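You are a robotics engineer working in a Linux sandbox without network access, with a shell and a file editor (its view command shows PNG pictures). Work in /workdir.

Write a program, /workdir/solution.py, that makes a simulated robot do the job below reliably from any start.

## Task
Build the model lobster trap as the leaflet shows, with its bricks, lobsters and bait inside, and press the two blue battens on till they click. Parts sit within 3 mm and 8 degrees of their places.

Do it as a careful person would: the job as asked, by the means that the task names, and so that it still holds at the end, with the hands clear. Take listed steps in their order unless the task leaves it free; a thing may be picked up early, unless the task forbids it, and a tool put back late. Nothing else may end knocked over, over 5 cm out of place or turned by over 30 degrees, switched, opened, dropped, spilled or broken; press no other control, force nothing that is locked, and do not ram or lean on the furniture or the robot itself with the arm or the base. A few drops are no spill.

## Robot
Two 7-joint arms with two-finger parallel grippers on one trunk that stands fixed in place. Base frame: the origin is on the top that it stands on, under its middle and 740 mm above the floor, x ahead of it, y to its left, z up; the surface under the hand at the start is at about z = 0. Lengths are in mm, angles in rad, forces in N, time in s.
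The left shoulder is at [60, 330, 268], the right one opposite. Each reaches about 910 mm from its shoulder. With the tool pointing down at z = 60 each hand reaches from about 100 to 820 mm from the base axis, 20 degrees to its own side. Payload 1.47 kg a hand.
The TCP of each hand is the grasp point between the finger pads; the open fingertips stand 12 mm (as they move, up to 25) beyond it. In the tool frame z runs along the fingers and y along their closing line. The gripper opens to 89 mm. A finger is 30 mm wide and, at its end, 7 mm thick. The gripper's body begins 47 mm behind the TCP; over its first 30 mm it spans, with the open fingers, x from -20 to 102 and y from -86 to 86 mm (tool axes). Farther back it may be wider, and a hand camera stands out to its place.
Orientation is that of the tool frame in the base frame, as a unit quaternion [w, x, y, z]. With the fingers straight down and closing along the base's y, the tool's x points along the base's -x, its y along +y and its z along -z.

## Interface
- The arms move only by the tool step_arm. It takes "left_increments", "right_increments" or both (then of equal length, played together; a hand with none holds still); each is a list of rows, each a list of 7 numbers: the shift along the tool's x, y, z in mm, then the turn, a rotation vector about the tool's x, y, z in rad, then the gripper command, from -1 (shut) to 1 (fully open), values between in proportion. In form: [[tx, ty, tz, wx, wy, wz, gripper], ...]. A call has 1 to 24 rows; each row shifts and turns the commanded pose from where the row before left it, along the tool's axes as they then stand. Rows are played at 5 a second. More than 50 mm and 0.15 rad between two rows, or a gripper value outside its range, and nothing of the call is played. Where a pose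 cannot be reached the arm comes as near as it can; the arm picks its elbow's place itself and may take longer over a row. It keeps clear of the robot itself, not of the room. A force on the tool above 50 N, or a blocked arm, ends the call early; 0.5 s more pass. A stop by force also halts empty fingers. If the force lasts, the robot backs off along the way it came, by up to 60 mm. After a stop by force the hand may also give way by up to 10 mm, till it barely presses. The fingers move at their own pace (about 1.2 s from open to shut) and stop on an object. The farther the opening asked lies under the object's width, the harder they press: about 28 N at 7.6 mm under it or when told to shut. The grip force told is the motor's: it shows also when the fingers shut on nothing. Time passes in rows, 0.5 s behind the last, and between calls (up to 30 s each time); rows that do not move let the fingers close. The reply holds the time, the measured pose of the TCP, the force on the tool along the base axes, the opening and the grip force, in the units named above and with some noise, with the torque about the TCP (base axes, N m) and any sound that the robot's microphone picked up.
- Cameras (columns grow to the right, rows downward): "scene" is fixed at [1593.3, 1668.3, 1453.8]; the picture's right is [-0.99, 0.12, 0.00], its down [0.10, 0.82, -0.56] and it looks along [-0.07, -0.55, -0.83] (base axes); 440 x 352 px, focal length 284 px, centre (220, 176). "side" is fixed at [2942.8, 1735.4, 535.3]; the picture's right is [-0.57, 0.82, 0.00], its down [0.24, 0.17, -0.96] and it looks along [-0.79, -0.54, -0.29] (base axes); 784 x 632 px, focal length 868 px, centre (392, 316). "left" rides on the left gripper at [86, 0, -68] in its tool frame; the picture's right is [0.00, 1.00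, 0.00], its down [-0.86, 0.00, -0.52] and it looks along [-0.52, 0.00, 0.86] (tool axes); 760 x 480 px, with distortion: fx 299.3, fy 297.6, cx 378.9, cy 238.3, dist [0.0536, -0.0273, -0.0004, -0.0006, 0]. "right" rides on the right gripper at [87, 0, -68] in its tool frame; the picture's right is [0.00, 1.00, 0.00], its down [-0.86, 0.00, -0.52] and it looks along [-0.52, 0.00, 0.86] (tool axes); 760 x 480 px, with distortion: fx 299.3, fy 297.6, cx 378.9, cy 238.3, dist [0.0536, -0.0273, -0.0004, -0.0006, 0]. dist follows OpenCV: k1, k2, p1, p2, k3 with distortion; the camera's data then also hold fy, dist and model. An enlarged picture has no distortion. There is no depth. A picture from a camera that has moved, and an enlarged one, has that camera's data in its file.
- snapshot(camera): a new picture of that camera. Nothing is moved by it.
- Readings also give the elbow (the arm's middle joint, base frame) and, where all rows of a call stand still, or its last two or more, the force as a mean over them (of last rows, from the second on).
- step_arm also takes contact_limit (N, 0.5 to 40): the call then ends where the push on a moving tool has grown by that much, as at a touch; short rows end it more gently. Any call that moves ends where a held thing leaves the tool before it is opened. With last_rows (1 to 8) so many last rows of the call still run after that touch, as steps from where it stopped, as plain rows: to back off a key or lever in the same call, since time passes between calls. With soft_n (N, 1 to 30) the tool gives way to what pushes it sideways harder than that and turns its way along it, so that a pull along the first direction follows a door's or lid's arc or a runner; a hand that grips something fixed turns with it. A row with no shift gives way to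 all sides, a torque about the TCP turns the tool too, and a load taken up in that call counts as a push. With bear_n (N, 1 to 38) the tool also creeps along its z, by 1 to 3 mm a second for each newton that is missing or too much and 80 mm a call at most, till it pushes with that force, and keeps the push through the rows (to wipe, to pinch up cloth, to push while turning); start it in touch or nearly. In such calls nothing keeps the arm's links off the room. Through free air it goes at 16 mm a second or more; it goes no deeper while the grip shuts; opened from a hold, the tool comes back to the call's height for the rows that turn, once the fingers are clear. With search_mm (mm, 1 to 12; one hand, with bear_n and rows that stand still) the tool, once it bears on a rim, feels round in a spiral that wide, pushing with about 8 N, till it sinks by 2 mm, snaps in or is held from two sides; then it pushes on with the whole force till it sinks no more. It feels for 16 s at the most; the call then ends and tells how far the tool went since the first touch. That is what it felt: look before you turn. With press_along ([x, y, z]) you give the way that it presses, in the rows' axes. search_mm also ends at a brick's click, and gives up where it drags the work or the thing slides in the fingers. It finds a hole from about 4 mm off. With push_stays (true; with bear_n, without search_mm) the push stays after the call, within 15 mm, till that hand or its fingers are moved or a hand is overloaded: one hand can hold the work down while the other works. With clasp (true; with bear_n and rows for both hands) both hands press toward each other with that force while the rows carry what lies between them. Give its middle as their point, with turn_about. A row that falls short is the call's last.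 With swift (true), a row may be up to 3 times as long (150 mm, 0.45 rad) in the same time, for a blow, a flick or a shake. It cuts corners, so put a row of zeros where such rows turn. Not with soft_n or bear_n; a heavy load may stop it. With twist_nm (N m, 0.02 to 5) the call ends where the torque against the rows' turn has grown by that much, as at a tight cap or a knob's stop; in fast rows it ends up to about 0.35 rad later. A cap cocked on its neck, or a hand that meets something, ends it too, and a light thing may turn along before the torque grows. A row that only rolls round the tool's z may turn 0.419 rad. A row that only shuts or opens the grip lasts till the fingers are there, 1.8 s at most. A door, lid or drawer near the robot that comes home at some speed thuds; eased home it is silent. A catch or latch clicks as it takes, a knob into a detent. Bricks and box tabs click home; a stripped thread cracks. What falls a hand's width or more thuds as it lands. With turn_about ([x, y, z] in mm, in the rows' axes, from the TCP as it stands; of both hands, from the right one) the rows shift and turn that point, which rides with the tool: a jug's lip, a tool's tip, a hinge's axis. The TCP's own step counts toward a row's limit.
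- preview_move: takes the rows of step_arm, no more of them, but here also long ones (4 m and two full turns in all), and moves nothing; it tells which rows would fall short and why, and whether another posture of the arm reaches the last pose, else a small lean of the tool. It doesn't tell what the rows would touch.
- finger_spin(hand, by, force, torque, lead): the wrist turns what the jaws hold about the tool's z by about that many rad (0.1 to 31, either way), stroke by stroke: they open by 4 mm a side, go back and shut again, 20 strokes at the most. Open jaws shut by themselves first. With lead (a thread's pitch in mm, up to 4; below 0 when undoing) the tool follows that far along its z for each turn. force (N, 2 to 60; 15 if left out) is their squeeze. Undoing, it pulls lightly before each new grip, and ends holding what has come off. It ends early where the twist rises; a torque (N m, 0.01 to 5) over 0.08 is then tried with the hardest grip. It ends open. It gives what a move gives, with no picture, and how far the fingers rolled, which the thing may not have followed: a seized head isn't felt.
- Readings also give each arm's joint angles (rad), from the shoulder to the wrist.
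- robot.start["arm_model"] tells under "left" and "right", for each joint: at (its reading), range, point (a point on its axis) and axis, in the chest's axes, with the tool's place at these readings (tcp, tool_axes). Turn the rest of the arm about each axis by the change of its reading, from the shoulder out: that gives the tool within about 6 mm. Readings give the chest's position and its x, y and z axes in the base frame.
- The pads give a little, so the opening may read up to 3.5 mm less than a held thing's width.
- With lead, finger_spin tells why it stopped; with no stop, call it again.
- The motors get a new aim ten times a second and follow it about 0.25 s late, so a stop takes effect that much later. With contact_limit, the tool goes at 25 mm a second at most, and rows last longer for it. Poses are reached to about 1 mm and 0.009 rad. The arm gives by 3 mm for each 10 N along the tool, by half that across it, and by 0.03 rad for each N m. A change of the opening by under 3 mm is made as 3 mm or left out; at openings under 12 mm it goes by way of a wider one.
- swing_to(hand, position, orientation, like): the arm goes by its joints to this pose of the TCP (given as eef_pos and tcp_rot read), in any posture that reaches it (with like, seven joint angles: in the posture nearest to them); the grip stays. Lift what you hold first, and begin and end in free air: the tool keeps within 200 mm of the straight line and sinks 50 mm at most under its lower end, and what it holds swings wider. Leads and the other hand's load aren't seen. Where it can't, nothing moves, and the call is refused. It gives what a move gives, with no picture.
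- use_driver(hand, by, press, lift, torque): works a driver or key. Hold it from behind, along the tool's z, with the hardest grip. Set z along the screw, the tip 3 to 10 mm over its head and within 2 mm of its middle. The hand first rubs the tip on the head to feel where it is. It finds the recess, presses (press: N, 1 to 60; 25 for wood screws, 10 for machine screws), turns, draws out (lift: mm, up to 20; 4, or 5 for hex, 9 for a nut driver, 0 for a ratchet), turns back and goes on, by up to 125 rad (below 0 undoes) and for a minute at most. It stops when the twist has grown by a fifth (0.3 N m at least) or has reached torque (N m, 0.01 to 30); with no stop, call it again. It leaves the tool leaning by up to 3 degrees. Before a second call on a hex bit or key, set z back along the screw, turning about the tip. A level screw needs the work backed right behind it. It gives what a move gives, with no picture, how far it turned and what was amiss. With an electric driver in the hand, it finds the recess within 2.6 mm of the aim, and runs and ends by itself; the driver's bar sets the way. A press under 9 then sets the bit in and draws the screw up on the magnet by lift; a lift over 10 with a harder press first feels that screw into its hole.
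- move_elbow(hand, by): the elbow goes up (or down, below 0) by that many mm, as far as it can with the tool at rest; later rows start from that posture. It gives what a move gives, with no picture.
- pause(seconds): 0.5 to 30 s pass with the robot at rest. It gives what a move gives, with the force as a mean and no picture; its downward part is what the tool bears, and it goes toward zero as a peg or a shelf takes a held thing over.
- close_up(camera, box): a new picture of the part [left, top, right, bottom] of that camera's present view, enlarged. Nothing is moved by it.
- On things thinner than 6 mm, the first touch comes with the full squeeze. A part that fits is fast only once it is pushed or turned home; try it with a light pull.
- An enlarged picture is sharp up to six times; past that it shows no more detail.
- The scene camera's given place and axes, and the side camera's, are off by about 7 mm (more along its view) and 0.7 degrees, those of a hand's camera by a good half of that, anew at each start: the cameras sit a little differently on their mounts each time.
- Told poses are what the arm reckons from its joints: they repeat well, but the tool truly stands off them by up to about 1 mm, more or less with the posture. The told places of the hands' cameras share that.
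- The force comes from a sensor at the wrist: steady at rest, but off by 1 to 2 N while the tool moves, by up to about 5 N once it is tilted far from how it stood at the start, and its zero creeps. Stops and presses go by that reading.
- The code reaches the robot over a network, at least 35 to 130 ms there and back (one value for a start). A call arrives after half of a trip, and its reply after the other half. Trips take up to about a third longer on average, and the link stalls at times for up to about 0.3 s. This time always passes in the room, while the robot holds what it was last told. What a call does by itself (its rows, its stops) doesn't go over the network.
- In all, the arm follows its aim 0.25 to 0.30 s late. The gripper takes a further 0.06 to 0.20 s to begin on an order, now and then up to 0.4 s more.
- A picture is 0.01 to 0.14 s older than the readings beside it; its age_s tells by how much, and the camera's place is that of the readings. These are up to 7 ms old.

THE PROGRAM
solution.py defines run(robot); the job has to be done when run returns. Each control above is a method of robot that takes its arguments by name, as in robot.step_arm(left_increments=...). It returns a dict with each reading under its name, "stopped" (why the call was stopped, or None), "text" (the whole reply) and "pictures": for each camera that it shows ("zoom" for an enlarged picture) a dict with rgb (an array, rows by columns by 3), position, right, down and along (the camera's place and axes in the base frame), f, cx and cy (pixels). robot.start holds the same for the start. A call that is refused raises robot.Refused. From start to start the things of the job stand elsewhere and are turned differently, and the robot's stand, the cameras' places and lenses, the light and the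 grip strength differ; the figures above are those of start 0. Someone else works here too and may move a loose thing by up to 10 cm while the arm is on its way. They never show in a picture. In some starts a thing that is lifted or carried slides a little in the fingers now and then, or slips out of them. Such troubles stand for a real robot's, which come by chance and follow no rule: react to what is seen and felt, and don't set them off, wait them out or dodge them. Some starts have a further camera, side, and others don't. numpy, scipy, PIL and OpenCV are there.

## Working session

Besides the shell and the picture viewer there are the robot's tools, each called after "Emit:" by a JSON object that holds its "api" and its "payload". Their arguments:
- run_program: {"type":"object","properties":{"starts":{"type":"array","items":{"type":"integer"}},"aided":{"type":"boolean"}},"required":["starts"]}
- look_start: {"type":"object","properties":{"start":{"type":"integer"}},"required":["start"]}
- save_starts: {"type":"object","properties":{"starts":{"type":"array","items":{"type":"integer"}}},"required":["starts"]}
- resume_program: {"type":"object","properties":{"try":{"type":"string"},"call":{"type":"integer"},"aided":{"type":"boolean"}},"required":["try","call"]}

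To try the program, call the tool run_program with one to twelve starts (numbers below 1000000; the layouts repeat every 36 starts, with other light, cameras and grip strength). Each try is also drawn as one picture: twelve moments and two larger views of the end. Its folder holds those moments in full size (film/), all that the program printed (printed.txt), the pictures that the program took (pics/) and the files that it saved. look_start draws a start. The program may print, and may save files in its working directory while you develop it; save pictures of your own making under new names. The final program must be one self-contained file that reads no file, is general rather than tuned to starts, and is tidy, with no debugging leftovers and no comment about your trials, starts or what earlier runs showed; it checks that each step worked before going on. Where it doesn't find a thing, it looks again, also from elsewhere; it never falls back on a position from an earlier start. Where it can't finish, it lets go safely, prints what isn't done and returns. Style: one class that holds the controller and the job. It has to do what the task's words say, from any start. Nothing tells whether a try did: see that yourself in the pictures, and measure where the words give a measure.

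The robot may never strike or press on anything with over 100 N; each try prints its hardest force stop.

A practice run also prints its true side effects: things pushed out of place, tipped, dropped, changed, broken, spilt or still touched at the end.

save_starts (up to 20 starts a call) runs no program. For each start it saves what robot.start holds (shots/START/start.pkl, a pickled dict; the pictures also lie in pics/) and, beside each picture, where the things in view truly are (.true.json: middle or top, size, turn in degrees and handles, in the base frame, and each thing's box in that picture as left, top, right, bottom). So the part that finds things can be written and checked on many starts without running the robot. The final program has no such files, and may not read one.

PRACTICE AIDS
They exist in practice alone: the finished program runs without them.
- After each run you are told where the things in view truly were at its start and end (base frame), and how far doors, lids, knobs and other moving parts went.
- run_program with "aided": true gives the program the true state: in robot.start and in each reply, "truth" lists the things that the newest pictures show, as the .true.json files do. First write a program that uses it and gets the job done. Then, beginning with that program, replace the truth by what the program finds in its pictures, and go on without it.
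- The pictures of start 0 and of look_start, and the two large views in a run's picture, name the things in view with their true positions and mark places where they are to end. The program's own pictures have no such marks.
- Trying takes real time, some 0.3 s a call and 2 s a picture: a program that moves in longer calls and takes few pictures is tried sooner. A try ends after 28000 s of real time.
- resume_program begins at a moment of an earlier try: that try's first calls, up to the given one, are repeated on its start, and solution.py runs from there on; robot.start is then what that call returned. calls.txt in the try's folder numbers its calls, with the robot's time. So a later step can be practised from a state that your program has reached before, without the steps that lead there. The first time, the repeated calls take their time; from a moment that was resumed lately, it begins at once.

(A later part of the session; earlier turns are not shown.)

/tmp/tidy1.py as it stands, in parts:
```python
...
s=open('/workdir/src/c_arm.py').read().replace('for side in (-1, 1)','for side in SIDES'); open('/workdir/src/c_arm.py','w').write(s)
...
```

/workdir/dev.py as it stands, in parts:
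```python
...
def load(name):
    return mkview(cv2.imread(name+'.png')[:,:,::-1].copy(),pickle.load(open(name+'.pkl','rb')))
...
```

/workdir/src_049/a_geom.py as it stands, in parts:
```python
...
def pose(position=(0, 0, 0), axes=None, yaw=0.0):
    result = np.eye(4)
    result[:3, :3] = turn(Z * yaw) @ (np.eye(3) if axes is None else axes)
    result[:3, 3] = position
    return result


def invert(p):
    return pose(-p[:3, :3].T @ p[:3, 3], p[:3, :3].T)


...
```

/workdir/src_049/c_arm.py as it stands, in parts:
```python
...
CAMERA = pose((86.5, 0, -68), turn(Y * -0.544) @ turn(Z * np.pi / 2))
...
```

Emit:
{"api": "run_program", "payload": {"starts": [3022,3023,3024,3025,3026,3027,3028,3029,3030,3031,3032,3033]}}

```text
start 3022: the program ran to its end; ended at 901 s after 469 calls; force stops 0; side effects: none; picture: runs/051_start3022/film.png
truly, at the start (base frame, mm): trap floor middle [573.0, 71.0, 23.0], turned -178.0 degrees; side panel middle [430.0, -207.0, 52.0], turned 89.0 degrees; side panel middle [380.0, -206.0, 52.0], turned 89.0 degrees; top lath middle [626.0, -212.0, 30.0], turned 89.0 degrees; top lath middle [580.0, -210.0, 30.0], turned 89.0 degrees; top lath middle [534.0, -209.0, 30.0], turned 89.0 degrees; top lath middle [488.0, -208.0, 30.0], turned 89.0 degrees; end frame middle [427.0, 267.0, 61.0], turned 87.0 degrees; end frame middle [432.0, 357.0, 61.0], turned 87.0 degrees; net frame middle [429.0, 312.0, 53.0], turned 87.0 degrees; ballast brick middle [624.0, 193.0, 12.0], turned 174.0 degrees; toy lobster middle [628.0, 281.0, 21.0], turned 87.0 degrees; ballast brick middle [556.0, 350.0, 27.0], turned 87.0 degrees; toy lobster middle [634.0, 391.0, 21.0], turned 87.0 degrees; bait bead middle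 [565.0, 420.0, 32.0], turned 87.0 degrees; model buoy middle [568.0, 470.0, 53.0], turned 87.0 degrees
truly, at the end (base frame, mm): trap floor middle [573.0, 71.0, 23.0], turned -178.0 degrees; side panel middle [576.0, -9.0, 55.0], turned 2.0 degrees; side panel middle [571.0, 151.0, 55.0], turned -178.0 degrees; top lath middle [572.0, 89.0, 107.0], turned -178.0 degrees; top lath middle [574.0, 54.0, 107.0], turned -178.0 degrees; top lath middle [575.0, 17.0, 107.0], turned -178.0 degrees; top lath middle [571.0, 125.0, 107.0], turned 2.0 degrees; end frame middle [688.0, 75.0, 64.0], turned -178.0 degrees; end frame middle [459.0, 67.0, 64.0], turned 2.0 degrees; net frame middle [573.0, 71.0, 56.0], turned 2.0 degrees; ballast brick middle [633.0, 20.0, 15.0], turned -179.0 degrees; toy lobster middle [516.0, 105.0, 19.0], turned -179.0 degrees; ballast brick middle [629.0, 126.0, 15.0], turned -178.0 degrees; toy lobster middle [519.0, 33.0, 19.0], turned -178.0 degrees; bait bead middle [632.0, 72.0, 20.0], turned 10.0 degrees; model buoy middle [573.0, 71.0, 138.0], turned -33.0 degrees

start 3023: the program ran to its end; ended at 928 s after 477 calls; force stops 0; side effects: none; picture: runs/051_start3023/film.png
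truly, at the start (base frame, mm): trap floor middle [490.0, -85.0, 23.0], turned 90.0 degrees; side panel middle [431.0, -381.0, 52.0], turned 92.0 degrees; side panel middle [381.0, -382.0, 52.0], turned 92.0 degrees; top lath middle [627.0, -374.0, 30.0], turned 92.0 degrees; top lath middle [581.0, -375.0, 30.0], turned 92.0 degrees; top lath middle [535.0, -377.0, 30.0], turned 92.0 degrees; top lath middle [489.0, -379.0, 30.0], turned 92.0 degrees; end frame middle [435.0, 115.0, 61.0], turned 90.0 degrees; end frame middle [435.0, 205.0, 61.0], turned 90.0 degrees; net frame middle [435.0, 160.0, 53.0], turned 90.0 degrees; ballast brick middle [569.0, 116.0, 27.0], turned -144.0 degrees; toy lobster middle [635.0, 140.0, 21.0], turned 90.0 degrees; ballast brick middle [560.0, 224.0, 27.0], turned 10.0 degrees; toy lobster middle [635.0, 250.0, 21.0], turned 90.0 degrees; bait bead middle [573.0, 183.0, 32.0], turned -91.0 degrees; model buoy middle [575.0, 429.0, 15.0], turned -2.0 degrees
truly, at the end (base frame, mm): trap floor middle [490.0, -85.0, 23.0], turned 90.0 degrees; side panel middle [570.0, -85.0, 55.0], turned 90.0 degrees; side panel middle [411.0, -85.0, 55.0], turned -90.0 degrees; top lath middle [473.0, -85.0, 107.0], turned 90.0 degrees; top lath middle [436.0, -85.0, 107.0], turned 90.0 degrees; top lath middle [545.0, -85.0, 107.0], turned 90.0 degrees; top lath middle [509.0, -85.0, 107.0], turned 90.0 degrees; end frame middle [490.0, -200.0, 64.0], turned 90.0 degrees; end frame middle [491.0, 30.0, 64.0], turned -90.0 degrees; net frame middle [491.0, -85.0, 56.0], turned -90.0 degrees; ballast brick middle [437.0, -143.0, 15.0], turned -91.0 degrees; toy lobster middle [455.0, -29.0, 19.0], turned 90.0 degrees; ballast brick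 middle [543.0, -143.0, 15.0], turned -90.0 degrees; toy lobster middle [527.0, -29.0, 19.0], turned 90.0 degrees; bait bead middle [491.0, -142.0, 20.0], turned 113.0 degrees; model buoy middle [491.0, -85.0, 138.0], turned -153.0 degrees

start 3024: the program ran to its end; ended at 916 s after 481 calls; force stops 0; side effects: none; picture: runs/051_start3024/film.png
truly, at the start (base frame, mm): trap floor middle [495.0, 69.0, 23.0], turned 166.0 degrees; side panel middle [433.0, -234.0, 52.0], turned 90.0 degrees; side panel middle [383.0, -234.0, 52.0], turned 90.0 degrees; top lath middle [629.0, -233.0, 30.0], turned 90.0 degrees; top lath middle [583.0, -234.0, 30.0], turned 90.0 degrees; top lath middle [537.0, -234.0, 30.0], turned 90.0 degrees; top lath middle [491.0, -234.0, 30.0], turned 90.0 degrees; end frame middle [435.0, 265.0, 61.0], turned 90.0 degrees; end frame middle [435.0, 355.0, 61.0], turned 90.0 degrees; net frame middle [435.0, 310.0, 53.0], turned 90.0 degrees; ballast brick middle [560.0, 270.0, 27.0], turned 90.0 degrees; toy lobster middle [635.0, 290.0, 21.0], turned 90.0 degrees; ballast brick middle [560.0, 355.0, 27.0], turned 90.0 degrees; toy lobster middle [635.0, 400.0, 21.0], turned 90.0 degrees; bait bead middle [565.0, 425.0, 32.0], turned 90.0 degrees; model buoy middle [584.0, 575.0, 15.0], turned 179.0 degrees
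truly, at the end (base frame, mm): trap floor middle [496.0, 70.0, 23.0], turned 166.0 degrees; side panel middle [515.0, 148.0, 55.0], turned -14.0 degrees; side panel middle [477.0, -8.0, 55.0], turned -14.0 degrees; top lath middle [483.0, 18.0, 107.0], turned 166.0 degrees; top lath middle [509.0, 123.0, 107.0], turned 166.0 degrees; top lath middle [492.0, 53.0, 107.0], turned 166.0 degrees; top lath middle [500.0, 88.0, 107.0], turned 166.0 degrees; end frame middle [384.0, 98.0, 64.0], turned -14.0 degrees; end frame middle [608.0, 42.0, 64.0], turned -14.0 degrees; net frame middle [496.0, 70.0, 56.0], turned -14.0 degrees; ballast brick middle [539.0, 4.0, 15.0], turned 166.0 degrees; toy lobster middle [433.0, 48.0, 19.0], turned 165.0 degrees; ballast brick middle [565.0, 107.0, 15.0], turned 166.0 degrees; toy lobster middle [450.0, 118.0, 19.0], turned 165.0 degrees; bait bead middle [553.0, 56.0, 20.0], turned 38.0 degrees; model buoy middle [496.0, 70.0, 138.0], turned 37.0 degrees

start 3025: the program ran to its end; ended at 1049 s after 544 calls; force stops 0; side effects: none; picture: runs/051_start3025/film.png
truly, at the start (base frame, mm): trap floor middle [495.0, 60.0, 23.0], turned 79.0 degrees; side panel middle [436.0, -247.0, 52.0], turned 88.0 degrees; side panel middle [386.0, -245.0, 52.0], turned 88.0 degrees; top lath middle [632.0, -255.0, 30.0], turned 88.0 degrees; top lath middle [586.0, -253.0, 30.0], turned 88.0 degrees; top lath middle [540.0, -251.0, 30.0], turned 88.0 degrees; top lath middle [494.0, -249.0, 30.0], turned 88.0 degrees; end frame middle [404.0, 261.0, 61.0], turned 91.0 degrees; end frame middle [403.0, 351.0, 61.0], turned 91.0 degrees; net frame middle [403.0, 306.0, 53.0], turned 91.0 degrees;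 ballast brick middle [690.0, 332.0, 9.0], turned 86.0 degrees; toy lobster middle [604.0, 288.0, 21.0], turned 91.0 degrees; ballast brick middle [514.0, 315.0, 27.0], turned -28.0 degrees; toy lobster middle [602.0, 398.0, 21.0], turned 91.0 degrees; bait bead middle [508.0, 397.0, 32.0], turned -115.0 degrees; model buoy middle [532.0, 472.0, 53.0], turned 91.0 degrees
truly, at the end (base frame, mm): trap floor middle [495.0, 59.0, 23.0], turned 79.0 degrees; side panel middle [574.0, 44.0, 55.0], turned 79.0 degrees; side panel middle [417.0, 75.0, 55.0], turned 79.0 degrees; top lath middle [478.0, 63.0, 107.0], turned 79.0 degrees; top lath middle [443.0, 70.0, 107.0], turned -101.0 degrees; top lath middle [549.0, 49.0, 107.0], turned 79.0 degrees; top lath middle [514.0, 56.0, 107.0], turned 79.0 degrees; end frame middle [474.0, -54.0, 64.0], turned 79.0 degrees; end frame middle [517.0, 172.0, 64.0], turned 79.0 degrees; net frame middle [496.0, 59.0, 56.0], turned 79.0 degrees; ballast brick middle [433.0, 13.0, 15.0], turned 79.0 degrees; toy lobster middle [470.0, 121.0, 19.0], turned 79.0 degrees; ballast brick middle [537.0, -8.0, 15.0], turned -101.0 degrees; toy lobster middle [542.0, 107.0, 19.0], turned 79.0 degrees; bait bead middle [484.0, 2.0, 20.0], turned 57.0 degrees; model buoy middle [496.0, 59.0, 138.0], turned -74.0 degrees

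start 3026: the program ran to its end; ended at 1086 s after 549 calls; force stops 0; side effects: none; picture: runs/051_start3026/film.png
truly, at the start (base frame, mm): trap floor middle [477.0, -39.0, 23.0], turned 91.0 degrees; side panel middle [434.0, -352.0, 52.0], turned 90.0 degrees; side panel middle [384.0, -352.0, 52.0], turned 90.0 degrees; top lath middle [630.0, -353.0, 30.0], turned 90.0 degrees; top lath middle [584.0, -353.0, 30.0], turned 90.0 degrees; top lath middle [538.0, -352.0, 30.0], turned 90.0 degrees; top lath middle [492.0, -352.0, 30.0], turned 90.0 degrees; end frame middle [431.0, 168.0, 61.0], turned 87.0 degrees; end frame middle [436.0, 258.0, 61.0], turned 87.0 degrees; net frame middle [433.0, 213.0, 53.0], turned 87.0 degrees; ballast brick middle [708.0, 317.0, 9.0], turned 94.0 degrees; toy lobster middle [632.0, 182.0, 21.0], turned 87.0 degrees; ballast brick middle [543.0, 170.0, 27.0], turned 157.0 degrees; toy lobster middle [638.0, 292.0, 21.0], turned 87.0 degrees; bait bead middle [557.0, 331.0, 32.0], turned -96.0 degrees; model buoy middle [573.0, 370.0, 53.0], turned 87.0 degrees
truly, at the end (base frame, mm): trap floor middle [479.0, -39.0, 23.0], turned 90.0 degrees; side panel middle [559.0, -39.0, 55.0], turned -90.0 degrees; side panel middle [399.0, -40.0, 55.0], turned -90.0 degrees; top lath middle [497.0, -40.0, 107.0], turned 90.0 degrees; top lath middle [533.0, -39.0, 107.0], turned -90.0 degrees; top lath middle [461.0, -39.0, 107.0], turned 90.0 degrees; top lath middle [425.0, -39.0, 107.0], turned 90.0 degrees; end frame middle [480.0, -154.0, 64.0], turned -90.0 degrees; end frame middle [478.0, 75.0, 64.0], turned 90.0 degrees; net frame middle [479.0, -40.0, 56.0], turned -90.0 degrees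; ballast brick middle [427.0, -98.0, 15.0], turned 90.0 degrees; toy lobster middle [515.0, 17.0, 19.0], turned 90.0 degrees; ballast brick middle [533.0, -96.0, 15.0], turned 90.0 degrees; toy lobster middle [443.0, 16.0, 19.0], turned 90.0 degrees; bait bead middle [479.0, -97.0, 20.0], turned 158.0 degrees; model buoy middle [479.0, -40.0, 138.0], turned 124.0 degrees

start 3027: the program ran to its end; ended at 1353 s after 665 calls; force stops 1, the hardest at 84 N; side effects: none; picture: runs/051_start3027/film.png
truly, at the start (base frame, mm): trap floor middle [441.0, -24.0, 23.0], turned 143.0 degrees; side panel middle [620.0, -270.0, 52.0], turned 132.0 degrees; side panel middle [583.0, -304.0, 52.0], turned 132.0 degrees; top lath middle [765.0, -139.0, 30.0], turned 132.0 degrees; top lath middle [731.0, -170.0, 30.0], turned 132.0 degrees; top lath middle [697.0, -201.0, 30.0], turned 132.0 degrees; top lath middle [663.0, -232.0, 30.0], turned 132.0 degrees; end frame middle [262.0, 71.0, 61.0], turned 135.0 degrees; end frame middle [198.0, 134.0, 61.0], turned 135.0 degrees; net frame middle [230.0, 102.0, 53.0], turned 135.0 degrees; ballast brick middle [413.0, 315.0, 12.0], turned -46.0 degrees; toy lobster middle [385.0, 230.0, 21.0], turned 135.0 degrees; ballast brick middle [286.0, 223.0, 27.0], turned 135.0 degrees; toy lobster middle [307.0, 308.0, 21.0], turned 135.0 degrees; model buoy middle [205.0, 311.0, 53.0], turned 135.0 degrees; blue batten middle [156.0, 177.0, 24.0], turned 135.0 degrees
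truly, at the end (base frame, mm): trap floor middle [442.0, -24.0, 23.0], turned 143.0 degrees; side panel middle [491.0, 40.0, 55.0], turned 143.0 degrees; side panel middle [394.0, -88.0, 55.0], turned 143.0 degrees; top lath middle [410.0, -67.0, 107.0], turned 143.0 degrees; top lath middle [432.0, -38.0, 107.0], turned 143.0 degrees; top lath middle [454.0, -10.0, 107.0], turned -37.0 degrees; top lath middle [475.0, 19.0, 107.0], turned -37.0 degrees; end frame middle [534.0, -94.0, 64.0], turned 143.0 degrees; end frame middle [351.0, 46.0, 64.0], turned 143.0 degrees; net frame middle [442.0, -24.0, 56.0], turned 143.0 degrees; ballast brick middle [456.0, -101.0, 15.0], turned 143.0 degrees; toy lobster middle [418.0, 39.0, 19.0], turned 143.0 degrees; ballast brick middle [521.0, -16.0, 15.0], turned 143.0 degrees; toy lobster middle [376.0, -19.0, 19.0], turned 143.0 degrees; bait bead middle [489.0, -59.0, 20.0], turned 58.0 degrees; model buoy middle [443.0, -24.0, 138.0], turned -152.0 degrees

start 3028: the program ran to its end; ended at 896 s after 476 calls; force stops 0; side effects: none; picture: runs/051_start3028/film.png
truly, at the start (base frame, mm): trap floor middle [511.0, 76.0, 23.0], turned 95.0 degrees; side panel middle [448.0, -253.0, 52.0], turned 90.0 degrees; side panel middle [398.0, -253.0, 52.0], turned 90.0 degrees; top lath middle [644.0, -253.0, 30.0], turned 90.0 degrees; top lath middle [598.0, -253.0, 30.0], turned 90.0 degrees; top lath middle [552.0, -253.0, 30.0], turned 90.0 degrees; top lath middle [506.0, -253.0, 30.0], turned 90.0 degrees; end frame middle [435.0, 265.0, 61.0], turned 90.0 degrees; end frame middle [435.0, 355.0, 61.0], turned 90.0 degrees; net frame middle [435.0, 310.0, 53.0], turned 90.0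 degrees; ballast brick middle [560.0, 270.0, 27.0], turned 90.0 degrees; toy lobster middle [635.0, 290.0, 21.0], turned 90.0 degrees; ballast brick middle [560.0, 355.0, 27.0], turned 90.0 degrees; toy lobster middle [635.0, 400.0, 21.0], turned 90.0 degrees; bait bead middle [561.0, 414.0, 32.0], turned -80.0 degrees; model buoy middle [619.0, 574.0, 15.0], turned -1.0 degrees
truly, at the end (base frame, mm): trap floor middle [512.0, 76.0, 23.0], turned 95.0 degrees; side panel middle [591.0, 82.0, 55.0], turned 95.0 degrees; side panel middle [432.0, 70.0, 55.0], turned 95.0 degrees; top lath middle [459.0, 72.0, 107.0], turned 95.0 degrees; top lath middle [494.0, 75.0, 107.0], turned 95.0 degrees; top lath middle [531.0, 78.0, 107.0], turned 95.0 degrees; top lath middle [567.0, 80.0, 107.0], turned 95.0 degrees; end frame middle [503.0, 190.0, 64.0], turned 95.0 degrees; end frame middle [522.0, -39.0, 64.0], turned -85.0 degrees; net frame middle [512.0, 75.0, 56.0], turned -85.0 degrees; ballast brick middle [464.0, 14.0, 15.0], turned 95.0 degrees; toy lobster middle [472.0, 128.0, 19.0], turned 95.0 degrees; ballast brick middle [570.0, 22.0, 15.0], turned 95.0 degrees; toy lobster middle [543.0, 134.0, 19.0], turned 95.0 degrees; bait bead middle [517.0, 18.0, 20.0], turned -64.0 degrees; model buoy middle [512.0, 75.0, 138.0], turned -22.0 degrees

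start 3029: the program ran to its end; ended at 911 s after 471 calls; force stops 0; side effects: none; picture: runs/051_start3029/film.png
truly, at the start (base frame, mm): trap floor middle [525.0, 27.0, 23.0], turned 87.0 degrees; side panel middle [436.0, -267.0, 52.0], turned 88.0 degrees; side panel middle [386.0, -266.0, 52.0], turned 88.0 degrees; top lath middle [632.0, -273.0, 30.0], turned 88.0 degrees; top lath middle [586.0, -272.0, 30.0], turned 88.0 degrees; top lath middle [540.0, -270.0, 30.0], turned 88.0 degrees; top lath middle [494.0, -269.0, 30.0], turned 88.0 degrees; end frame middle [435.0, 215.0, 61.0], turned 90.0 degrees; end frame middle [435.0, 305.0, 61.0], turned 90.0 degrees; net frame middle [435.0, 260.0, 53.0], turned 90.0 degrees; ballast brick middle [560.0, 220.0, 27.0], turned 90.0 degrees; toy lobster middle [635.0, 240.0, 21.0], turned 90.0 degrees; ballast brick middle [582.0, 309.0, 27.0], turned -96.0 degrees; toy lobster middle [635.0, 350.0, 21.0], turned 90.0 degrees; bait bead middle [552.0, 407.0, 32.0], turned -155.0 degrees; model buoy middle [599.0, 507.0, 15.0], turned -28.0 degrees
truly, at the end (base frame, mm): trap floor middle [525.0, 27.0, 23.0], turned 87.0 degrees; side panel middle [605.0, 22.0, 55.0], turned 87.0 degrees; side panel middle [446.0, 32.0, 55.0], turned 87.0 degrees; top lath middle [507.0, 27.0, 107.0], turned -93.0 degrees; top lath middle [544.0, 25.0, 107.0], turned -93.0 degrees; top lath middle [471.0, 29.0, 107.0], turned -93.0 degrees; top lath middle [579.0, 23.0, 107.0], turned 87.0 degrees; end frame middle [532.0, 141.0, 64.0], turned 87.0 degrees; end frame middle [518.0, -88.0, 64.0], turned -93.0 degrees; net frame middle [525.0, 26.0, 56.0], turned 87.0 degrees; ballast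 brick middle [469.0, -27.0, 15.0], turned 87.0 degrees; toy lobster middle [565.0, 81.0, 19.0], turned 86.0 degrees; ballast brick middle [575.0, -34.0, 15.0], turned -93.0 degrees; toy lobster middle [492.0, 85.0, 19.0], turned 86.0 degrees; bait bead middle [522.0, -31.0, 20.0], turned 14.0 degrees; model buoy middle [526.0, 27.0, 138.0], turned 83.0 degrees

start 3030: the program ran to its end; ended at 965 s after 496 calls; force stops 0; side effects: none; picture: runs/051_start3030/film.png
truly, at the start (base frame, mm): trap floor middle [563.0, 51.0, 23.0], turned 5.0 degrees; side panel middle [450.0, -249.0, 52.0], turned 88.0 degrees; side panel middle [400.0, -247.0, 52.0], turned 88.0 degrees; top lath middle [646.0, -255.0, 30.0], turned 88.0 degrees; top lath middle [600.0, -254.0, 30.0], turned 88.0 degrees; top lath middle [554.0, -252.0, 30.0], turned 88.0 degrees; top lath middle [508.0, -251.0, 30.0], turned 88.0 degrees; end frame middle [435.0, 265.0, 61.0], turned 90.0 degrees; end frame middle [435.0, 355.0, 61.0], turned 90.0 degrees; net frame middle [435.0, 310.0, 53.0], turned 90.0 degrees; ballast brick middle [560.0, 270.0, 27.0], turned 90.0 degrees; toy lobster middle [635.0, 290.0, 21.0], turned 90.0 degrees; ballast brick middle [566.0, 328.0, 27.0], turned -169.0 degrees; toy lobster middle [635.0, 400.0, 21.0], turned 90.0 degrees; bait bead middle [539.0, 455.0, 32.0], turned -131.0 degrees; model buoy middle [569.0, 577.0, 15.0], turned -1.0 degrees
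truly, at the end (base frame, mm): trap floor middle [563.0, 51.0, 23.0], turned 5.0 degrees; side panel middle [571.0, -28.0, 55.0], turned 5.0 degrees; side panel middle [556.0, 131.0, 55.0], turned -175.0 degrees; top lath middle [561.0, 70.0, 107.0], turned -175.0 degrees; top lath middle [558.0, 106.0, 107.0], turned 5.0 degrees; top lath middle [567.0, -2.0, 107.0], turned -175.0 degrees; top lath middle [565.0, 34.0, 107.0], turned -175.0 degrees; end frame middle [449.0, 41.0, 64.0], turned -175.0 degrees; end frame middle [677.0, 62.0, 64.0], turned -175.0 degrees; net frame middle [563.0, 52.0, 56.0], turned -174.0 degrees; ballast brick middle [501.0, 99.0, 15.0], turned 5.0 degrees; toy lobster middle [616.0, 92.0, 19.0], turned 6.0 degrees; ballast brick middle [511.0, -8.0, 15.0], turned 5.0 degrees; toy lobster middle [623.0, 20.0, 19.0], turned 5.0 degrees; bait bead middle [506.0, 45.0, 20.0], turned -18.0 degrees; model buoy middle [563.0, 52.0, 138.0], turned 4.0 degrees

start 3031: the program ran to its end; ended at 895 s after 468 calls; force stops 0; side effects: none; picture: runs/051_start3031/film.png
truly, at the start (base frame, mm): trap floor middle [474.0, 54.0, 23.0], turned 100.0 degrees; side panel middle [432.0, -248.0, 52.0], turned 91.0 degrees; side panel middle [382.0, -249.0, 52.0], turned 91.0 degrees; top lath middle [628.0, -243.0, 30.0], turned 91.0 degrees; top lath middle [582.0, -244.0, 30.0], turned 91.0 degrees; top lath middle [536.0, -246.0, 30.0], turned 91.0 degrees; top lath middle [490.0, -247.0, 30.0], turned 91.0 degrees; end frame middle [423.0, 270.0, 61.0], turned 87.0 degrees; end frame middle [427.0, 359.0, 61.0], turned 87.0 degrees; net frame middle [425.0, 314.0, 53.0], turned 87.0 degrees; ballast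 brick middle [708.0, 259.0, 12.0], turned -93.0 degrees; toy lobster middle [624.0, 284.0, 21.0], turned 87.0 degrees; ballast brick middle [533.0, 313.0, 27.0], turned -68.0 degrees; toy lobster middle [630.0, 394.0, 21.0], turned 87.0 degrees; bait bead middle [561.0, 422.0, 32.0], turned 87.0 degrees; model buoy middle [564.0, 472.0, 53.0], turned 87.0 degrees
truly, at the end (base frame, mm): trap floor middle [475.0, 54.0, 23.0], turned 100.0 degrees; side panel middle [554.0, 67.0, 55.0], turned 100.0 degrees; side panel middle [396.0, 40.0, 55.0], turned 100.0 degrees; top lath middle [457.0, 50.0, 107.0], turned 100.0 degrees; top lath middle [492.0, 57.0, 107.0], turned 100.0 degrees; top lath middle [422.0, 45.0, 107.0], turned 100.0 degrees; top lath middle [529.0, 63.0, 107.0], turned 100.0 degrees; end frame middle [495.0, -60.0, 64.0], turned -80.0 degrees; end frame middle [455.0, 167.0, 64.0], turned 100.0 degrees; net frame middle [475.0, 53.0, 56.0], turned -80.0 degrees; ballast brick middle [432.0, -12.0, 15.0], turned -80.0 degrees; toy lobster middle [430.0, 102.0, 19.0], turned 100.0 degrees; ballast brick middle [537.0, 5.0, 15.0], turned -80.0 degrees; toy lobster middle [500.0, 115.0, 19.0], turned 100.0 degrees; bait bead middle [485.0, -3.0, 20.0], turned 67.0 degrees; model buoy middle [475.0, 53.0, 138.0], turned -138.0 degrees

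start 3032: the program ran to its end; ended at 882 s after 465 calls; force stops 0; side effects: none; picture: runs/051_start3032/film.png
truly, at the start (base frame, mm): trap floor middle [503.0, -123.0, 23.0], turned 157.0 degrees; side panel middle [431.0, -425.0, 52.0], turned 88.0 degrees; side panel middle [382.0, -424.0, 52.0], turned 88.0 degrees; top lath middle [627.0, -430.0, 30.0], turned 88.0 degrees; top lath middle [581.0, -429.0, 30.0], turned 88.0 degrees; top lath middle [535.0, -428.0, 30.0], turned 88.0 degrees; top lath middle [489.0, -427.0, 30.0], turned 88.0 degrees; end frame middle [435.0, 65.0, 61.0], turned 90.0 degrees; end frame middle [435.0, 155.0, 61.0], turned 90.0 degrees; net frame middle [435.0, 110.0, 53.0], turned 90.0 degrees; ballast brick middle [560.0, 70.0, 27.0], turned 90.0 degrees; toy lobster middle [635.0, 90.0, 21.0], turned 90.0 degrees; ballast brick middle [546.0, 141.0, 27.0], turned -75.0 degrees; toy lobster middle [635.0, 200.0, 21.0], turned 90.0 degrees; bait bead middle [565.0, 225.0, 32.0], turned 90.0 degrees; model buoy middle [565.0, 275.0, 53.0], turned 90.0 degrees
truly, at the end (base frame, mm): trap floor middle [503.0, -123.0, 23.0], turned 157.0 degrees; side panel middle [534.0, -49.0, 55.0], turned 157.0 degrees; side panel middle [472.0, -196.0, 55.0], turned 157.0 degrees; top lath middle [511.0, -106.0, 107.0], turned 157.0 degrees; top lath middle [497.0, -139.0, 107.0], turned 157.0 degrees; top lath middle [483.0, -172.0, 107.0], turned 157.0 degrees; top lath middle [525.0, -73.0, 107.0], turned 157.0 degrees; end frame middle [609.0, -167.0, 64.0], turned -23.0 degrees; end frame middle [397.0, -78.0, 64.0], turned -23.0 degrees; net frame middle [503.0, -123.0, 56.0], turned -23.0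 degrees; ballast brick middle [577.0, -96.0, 15.0], turned 157.0 degrees; toy lobster middle [437.0, -135.0, 19.0], turned 157.0 degrees; ballast brick middle [535.0, -194.0, 15.0], turned 157.0 degrees; toy lobster middle [465.0, -67.0, 19.0], turned 157.0 degrees; bait bead middle [557.0, -146.0, 20.0], turned 38.0 degrees; model buoy middle [504.0, -123.0, 138.0], turned -144.0 degrees

start 3033: the program ran to its end; ended at 948 s after 500 calls; force stops 0; side effects: none; picture: runs/051_start3033/film.png
truly, at the start (base frame, mm): trap floor middle [505.0, 66.0, 23.0], turned 89.0 degrees; side panel middle [428.0, -235.0, 52.0], turned 90.0 degrees; side panel middle [378.0, -235.0, 52.0], turned 90.0 degrees; top lath middle [624.0, -235.0, 30.0], turned 90.0 degrees; top lath middle [578.0, -235.0, 30.0], turned 90.0 degrees; top lath middle [532.0, -235.0, 30.0], turned 90.0 degrees; top lath middle [486.0, -235.0, 30.0], turned 90.0 degrees; end frame middle [430.0, 269.0, 61.0], turned 95.0 degrees; end frame middle [422.0, 359.0, 61.0], turned 95.0 degrees; net frame middle [426.0, 314.0, 53.0], turned 95.0 degrees; ballast brick middle [512.0, 214.0, 9.0], turned 178.0 degrees; toy lobster middle [627.0, 313.0, 21.0], turned 95.0 degrees; ballast brick middle [546.0, 370.0, 27.0], turned 95.0 degrees; toy lobster middle [617.0, 422.0, 21.0], turned 95.0 degrees; bait bead middle [530.0, 434.0, 32.0], turned 41.0 degrees; model buoy middle [540.0, 490.0, 53.0], turned 95.0 degrees
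truly, at the end (base frame, mm): trap floor middle [505.0, 67.0, 23.0], turned 89.0 degrees; side panel middle [585.0, 66.0, 55.0], turned -91.0 degrees; side panel middle [425.0, 68.0, 55.0], turned 89.0 degrees; top lath middle [451.0, 68.0, 107.0], turned 89.0 degrees; top lath middle [487.0, 67.0, 107.0], turned 89.0 degrees; top lath middle [559.0, 66.0, 107.0], turned 89.0 degrees; top lath middle [523.0, 67.0, 107.0], turned 89.0 degrees; end frame middle [506.0, 182.0, 64.0], turned 89.0 degrees; end frame middle [504.0, -48.0, 64.0], turned -91.0 degrees; net frame middle [505.0, 67.0, 56.0], turned 89.0 degrees; ballast brick middle [452.0, 9.0, 15.0], turned -91.0 degrees; toy lobster middle [542.0, 122.0, 19.0], turned 89.0 degrees; ballast brick middle [558.0, 8.0, 15.0], turned 89.0 degrees; toy lobster middle [470.0, 123.0, 19.0], turned 90.0 degrees; bait bead middle [505.0, 9.0, 20.0], turned -171.0 degrees; model buoy middle [505.0, 67.0, 138.0], turned 107.0 degrees
```

```bash
cd /workdir; cmp solution.py final_051.py && echo same; for r in runs/051_*; do echo -n "${r#*start}:$(wc -c < $r/printed.txt) "; done; echo; ls runs/051_start3027 runs/051_start3027/film; ls runs/051_start3027/pics | wc -l; grep -v -E "(step_arm|close_up)$" runs/051_start3027/calls.txt | head -60 | tr '\n' ';'
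```

```text
same
3022:0 3023:0 3024:0 3025:0 3026:0 3027:0 3028:0 3029:0 3030:0 3031:0 3032:0 3033:0 
runs/051_start3027:
calls.txt
film
film.png
pics
printed.txt
solution.py

runs/051_start3027/film:
00_0s.png
01_42s.png
02_94s.png
03_132s.png
04_215s.png
05_300s.png
06_471s.png
07_651s.png
08_847s.png
09_1002s.png
10_1174s.png
11_1353s.png
390
7 18.1 s swing_to;10 27.4 s swing_to;35 94.8 s move_elbow;44 117.1 s move_elbow;47 123.3 s move_elbow;53 135.9 s move_elbow;56 139.8 s move_elbow;60 177.0 s swing_to;62 182.8 s move_elbow;72 198.5 s swing_to;78 205.3 s swing_to;82 210.1 s swing_to;88 216.7 s swing_to;92 221.7 s swing_to;98 228.3 s swing_to;102 233.1 s swing_to;114 265.3 s move_elbow;117 270.6 s move_elbow;127 297.7 s move_elbow;130 305.6 s swing_to;154 357.6 s move_elbow;203 437.0 s swing_to;206 444.4 s swing_to;210 454.3 s swing_to;248 537.0 s move_elbow;257 562.9 s move_elbow;290 628.4 s move_elbow;348 726.5 s swing_to;372 769.4 s move_elbow;394 807.4 s move_elbow;407 831.6 s move_elbow;410 836.4 s move_elbow;423 865.8 s move_elbow;439 888.7 s move_elbow;446 910.0 s move_elbow;488 1003.3 s move_elbow;498 1023.4 s move_elbow;521 1067.4 s move_elbow;537 1092.9 s swing_to;540 1100.3 s swing_to;546 1113.4 s move_elbow;548 1120.3 s move_elbow;584 1192.2 s swing_to;597 1223.6 s swing_to;628 1290.6 s swing_to;640 1318.1 s swing_to;
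```

```bash
cd /workdir && cat > t79.py <<'E'
"camera's tool place for each picture of a run without a log"
from rp import *
d='runs/'+sys.argv[1]
fs=sorted(glob.glob(d+'/pics/*_zoom.json'),key=lambda f:int(f.split('/')[-1].split('_')[0]))
calls=[l.split() for l in open(d+'/calls.txt') if 'close_up' in l]
print(len(fs),len(calls)); out=[]
for k,(f,c) in enumerate(zip(fs,calls)):
    j=json.load(open(f)); cam=pose(np.array(j['position']),np.array([j['right'],j['down'],j['along']]).T); t=cam@invert(CAMERA)
    if int(sys.argv[2])<=int(c[0])<=int(sys.argv[3]): out.append('%d:c%s(%d,%d,%d)'%(k,c[0],*t[:3,3]))
print(' '.join(out))
E
python t79.py 051_start3027 50 700
```

```text
191 191
15:c50(626,-312,294) 16:c54(668,-90,294) 17:c57(596,-132,294) 18:c63(248,267,155) 19:c65(240,276,80) 20:c112(571,-379,258) 21:c115(676,-506,257) 22:c118(539,-555,257) 23:c120(455,-118,259) 24:c122(513,34,259) 25:c124(350,7,259) 26:c132(586,-473,152) 27:c134(585,-472,61) 28:c141(488,-56,167) 29:c142(516,103,171) 30:c144(486,-57,82) 31:c145(516,104,171) 32:c150(487,-57,164) 33:c151(516,103,171) 34:c155(389,224,152) 35:c157(389,223,68) 36:c163(422,34,175) 37:c164(162,-54,383) 38:c166(422,35,59) 39:c167(162,-54,383) 40:c172(423,34,60) 41:c173(162,-54,383) 42:c179(422,33,166) 43:c180(162,-54,383) 44:c182(311,302,165) 45:c184(311,302,67) 46:c190(380,-22,177) 47:c191(162,-54,383) 48:c193(377,-24,59) 49:c194(162,-54,383) 50:c199(380,-24,166) 51:c200(162,-54,383) 52:c212(286,221,152) 53:c214(288,223,64) 54:c221(520,-17,171) 55:c222(439,119,250) 56:c225(520,-16,51) 57:c226(439,119,250) 58:c231(520,-17,162) 59:c232(439,119,250) 60:c234(424,325,159) 61:c236(422,325,58) 62:c250(446,107,187) 63:c252(538,123,186) 64:c254(497,195,187) 65:c258(486,140,153) 66:c260(486,141,52) 67:c266(453,-100,172) 68:c267(374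,-240,249) 69:c270(452,-99,52) 70:c271(374,-240,249) 71:c276(453,-99,165) 72:c277(374,-240,249) 73:c282(620,-269,152) 74:c284(619,-269,132) 75:c291(489,40,237) 76:c292(518,201,205) 77:c294(489,40,124) 78:c295(518,201,205) 79:c300(489,41,165) 80:c301(518,201,205) 81:c304(583,-302,165) 82:c306(583,-301,132) 83:c312(393,-86,236) 84:c313(421,76,205) 85:c315(393,-86,125) 86:c316(421,76,205) 87:c321(392,-86,166) 88:c322(421,76,205) 89:c326(261,69,165) 90:c328(261,70,149) 91:c335(534,-94,241) 92:c336(449,49,214) 93:c338(534,-93,127) 94:c339(449,49,214) 95:c344(533,-93,165) 96:c345(449,49,214) 97:c351(198,133,162) 98:c353(198,133,150) 99:c359(351,45,240) 100:c360(172,350,347) 101:c362(351,45,127) 102:c363(172,350,347) 103:c368(351,44,165) 104:c369(172,350,347) 105:c373(230,102,165) 106:c375(231,101,133) 107:c381(442,-25,241) 108:c382(264,281,339) 109:c384(442,-24,128) 110:c385(264,281,339) 111:c390(443,-23,166) 112:c391(264,281,339) 113:c395(663,-232,164) 114:c397(663,-232,68) 115:c405(645,-323,257) 116:c408(736,-169,257) 117:c411(616,-148,257) 118:c414(664,-232,153) 119:c416(663,-231,68) 120:c424(474,20,167) 121:c425(446,175,342) 122:c427(474,20,153) 123:c428(446,175,342) 124:c433(474,19,165) 125:c434(446,175,342) 126:c436(353,9,257) 127:c440(515,36,258) 128:c442(458,-117,258) 129:c447(697,-200,152) 130:c449(697,-199,67) 131:c456(452,-11,167) 132:c457(424,146,342) 133:c459(452,-11,154) 134:c460(424,146,342) 135:c465(452,-10,166) 136:c466(424,146,342) 137:c468(716,-154,168) 138:c470(716,-154,70) 139:c476(413,-27,166) 140:c477(424,146,342) 141:c479(413,-26,153) 142:c480(424,146,342) 143:c485(413,-26,168) 144:c486(424,146,342) 145:c489(684,-47,155) 146:c491(683,-50,70) 147:c500(379,70,212) 148:c501(436,-82,292) 149:c503(466,-26,231) 150:c511(491,110,300) 151:c512(476,-7,208) 152:c514(453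,46,228) 153:c524(374,-41,166) 154:c525(445,-283,290) 155:c527(375,-41,154) 156:c528(445,-283,291) 157:c533(374,-41,166) 158:c534(445,-283,291) 159:c549(219,401,256) 160:c551(295,309,256) 161:c553(219,219,256) 162:c556(206,310,158) 163:c558(207,311,134) 164:c564(441,-22,187) 165:c565(503,-130,327) 166:c567(441,-20,159) 167:c568(503,-130,327) 168:c573(441,-18,228) 169:c574(503,-130,327) 170:c576(458,-118,259) 171:c579(515,35,258) 172:c581(353,7,258) 173:c586(154,175,153) 174:c588(155,176,62) 175:c599(533,-94,165) 176:c600(450,49,270) 177:c602(534,-93,152) 178:c603(450,49,269) 179:c608(535,-92,151) 180:c609(450,49,269) 181:c614(535,-92,165) 182:c615(450,49,269) 183:c630(91,180,160) 184:c632(90,181,62) 185:c642(325,11,166) 186:c643(500,-8,353) 187:c645(326,11,151) 188:c646(500,-8,353) 189:c651(326,12,165) 190:c652(500,-8,353)
```

```bash
cd /workdir && cat > t80.py <<'E'
import sys,glob,cv2,numpy as np
d='runs/'+sys.argv[1]
fs=sorted(glob.glob(d+'/pics/*_zoom.png'),key=lambda f:int(f.split('/')[-1].split('_')[0]))
ims=[]
for k in sys.argv[2:]:
    im=cv2.resize(cv2.imread(fs[int(k)]),(507,320),interpolation=cv2.INTER_AREA); cv2.putText(im,k,(5,20),0,.7,(0,255,255),2); ims.append(im)
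ims+=[0*ims[0]]*(-len(ims)%3)
cv2.imwrite('v/a.png',np.vstack([np.hstack(ims[i:i+3]) for i in range(0,len(ims),3)]))
E
python t80.py 051_start3027 19 20 21 114 115 116 137 138 145; awk '{d=$2-p; p=$2; if (($1>=58&&$1<=113)||($1>=392&&$1<=406)||($1>=534&&$1<=549)) printf "%s:%s%.1f ", $1, substr($4,1,2), d}' runs/051_start3027/calls.txt; ls runs/051_start3027/pics | grep -v zoom | tr '\n' ' '
```

```text
58:st32.0 59:st1.1 60:sw4.0 61:st4.7 62:mo1.1 63:cl0.2 64:st3.9 65:cl0.1 66:st1.0 67:st2.4 68:st1.5 69:st2.6 70:st2.1 71:st1.1 72:sw0.8 73:st0.8 74:st1.1 75:st1.0 76:st2.0 77:st1.1 78:sw0.8 79:st0.8 80:st2.1 81:st1.1 82:sw0.8 83:st0.8 84:st1.1 85:st0.8 86:st2.0 87:st1.1 88:sw0.8 89:st0.8 90:st2.3 91:st1.1 92:sw0.8 93:st0.9 94:st1.0 95:st0.8 96:st2.1 97:st1.0 98:sw0.8 99:st0.9 100:st2.1 101:st1.0 102:sw0.8 103:st1.0 104:st3.6 105:st5.1 106:st5.4 107:st1.0 108:st2.1 109:st1.6 110:st3.0 111:st3.4 112:cl0.1 113:st4.8 392:st7.7 393:st3.0 394:mo1.0 395:cl0.1 396:st4.7 397:cl0.1 398:st1.1 399:st1.2 400:st1.4 401:st2.9 402:st1.0 403:st1.1 404:st4.3 405:cl0.1 406:st5.3 534:cl0.1 535:st4.6 536:st1.0 537:sw3.8 538:st3.2 539:st1.5 540:sw2.7 541:st1.7 542:st1.8 543:st1.8 544:st5.6 545:st0.8 546:mo1.4 547:st5.6 548:mo1.3 549:cl0.1 000_left.json 000_left.png 000_right.json 000_right.png 000_scene.json 000_scene.png 000_side.json 000_side.png 
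```

View /workdir/v/a.png

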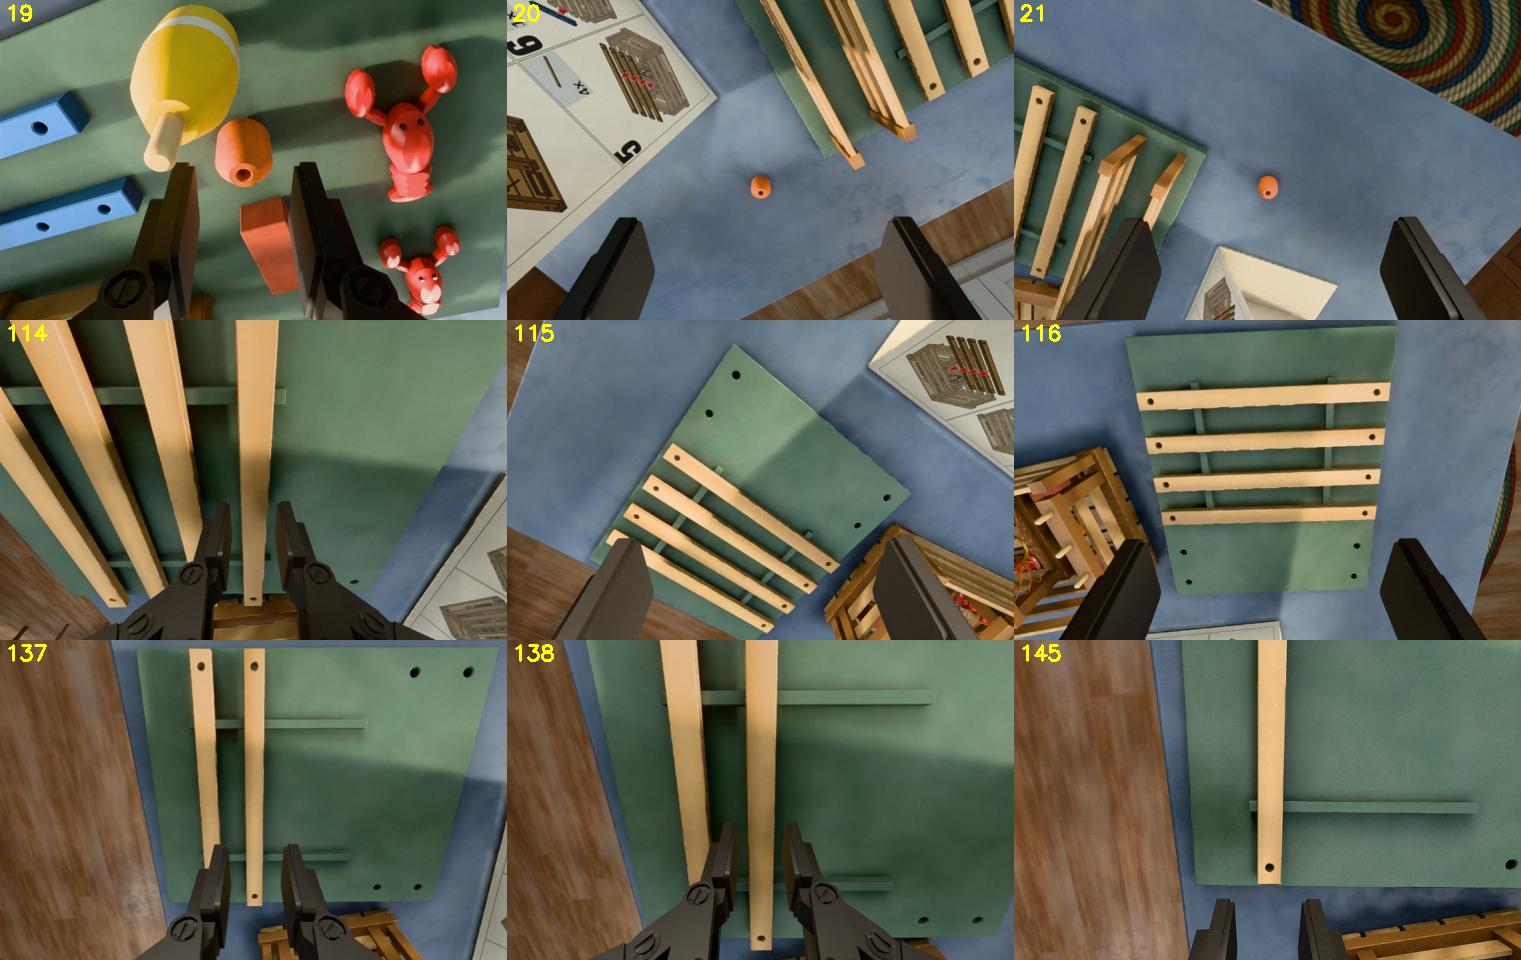

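```bash
cd /workdir && cat > solution.py <<'E'
def run(robot):
    print(robot.start["stopped"] if "stopped" in robot.start else None)
    print("\n".join(l for l in robot.start["text"].splitlines() if not l.startswith("chest"))[:1200])
E
```

```text
(no output)
```

Emit:
{"api": "resume_program", "payload": {"try": "051_start3027", "call": 72}}

```text
start 3027: the program ran to its end; ended at 199 s after 0 calls; force stops 0; side effects: lt bait is still touched; picture: runs/052_start3027/film.png
truly, at the start (base frame, mm): trap floor middle [441.0, -24.0, 23.0], turned 143.0 degrees; side panel middle [620.0, -270.0, 52.0], turned 132.0 degrees; side panel middle [583.0, -304.0, 52.0], turned 132.0 degrees; top lath middle [765.0, -139.0, 30.0], turned 132.0 degrees; top lath middle [731.0, -170.0, 30.0], turned 132.0 degrees; top lath middle [697.0, -201.0, 30.0], turned 132.0 degrees; top lath middle [663.0, -232.0, 30.0], turned 132.0 degrees; end frame middle [262.0, 71.0, 61.0], turned 135.0 degrees; end frame middle [198.0, 134.0, 61.0], turned 135.0 degrees; net frame middle [230.0, 102.0, 53.0], turned 135.0 degrees; ballast brick middle [413.0, 315.0, 12.0], turned -46.0 degrees; toy lobster middle [385.0, 230.0, 21.0], turned 135.0 degrees; ballast brick middle [286.0, 223.0, 27.0], turned 135.0 degrees; toy lobster middle [307.0, 308.0, 21.0], turned 135.0 degrees; model buoy middle [205.0, 311.0, 53.0], turned 135.0 degrees; blue batten middle [156.0, 177.0, 24.0], turned 135.0 degrees
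truly, at the end (base frame, mm): trap floor middle [441.0, -24.0, 23.0], turned 143.0 degrees; side panel middle [620.0, -270.0, 52.0], turned 132.0 degrees; side panel middle [583.0, -304.0, 52.0], turned 132.0 degrees; top lath middle [765.0, -139.0, 30.0], turned 132.0 degrees; top lath middle [731.0, -170.0, 30.0], turned 132.0 degrees; top lath middle [697.0, -201.0, 30.0], turned 132.0 degrees; top lath middle [663.0, -232.0, 30.0], turned 132.0 degrees; end frame middle [262.0, 71.0, 61.0], turned 135.0 degrees; end frame middle [198.0, 134.0, 61.0], turned 135.0 degrees; net frame middle [230.0, 102.0, 53.0], turned 135.0 degrees; ballast brick middle [413.0, 315.0, 12.0], turned -46.0 degrees; toy lobster middle [385.0, 230.0, 21.0], turned 135.0 degrees; ballast brick middle [286.0, 223.0, 27.0], turned 135.0 degrees; toy lobster middle [307.0, 308.0, 21.0], turned 135.0 degrees; bait bead middle [240.0, 276.0, 130.0], turned 137.0 degrees; model buoy middle [205.0, 311.0, 53.0], turned 135.0 degrees
None
time_s: 198.5
left_eef_pos: [-19.8, 790.3, 490.2]
left_tcp_rot: [0.001, 1.0, 0.002, 0.0]
left_ft_force: [0.2, 0.2, 0.3]
left_wrist_torque: [-0.03, 0.02, -0.01]
left_finger_gap: 88.9
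left_gripper_force: 0.0
left_joint angles: [-1.681, 0.145, -0.073, 1.087, 0.01, 1.911, -1.747]
left_elbow: [46.1, 422.9, 550.0]
right_eef_pos: [239.9, 276.0, 141.7]
right_tcp_rot: [-0.001, 0.539, 0.842, 0.0]
right_ft_force: [-0.2, -0.2, 0.1]
right_wrist_torque: [0.03, -0.02, 0.02]
right_finger_gap: 22.0
right_gripper_force: 28.0
right_joint angles: [1.009, 0.663, 0.379, 1.401, -0.253, 1.124, -0.578]
right_elbow: [160.1, -134.0, 468.9]
```

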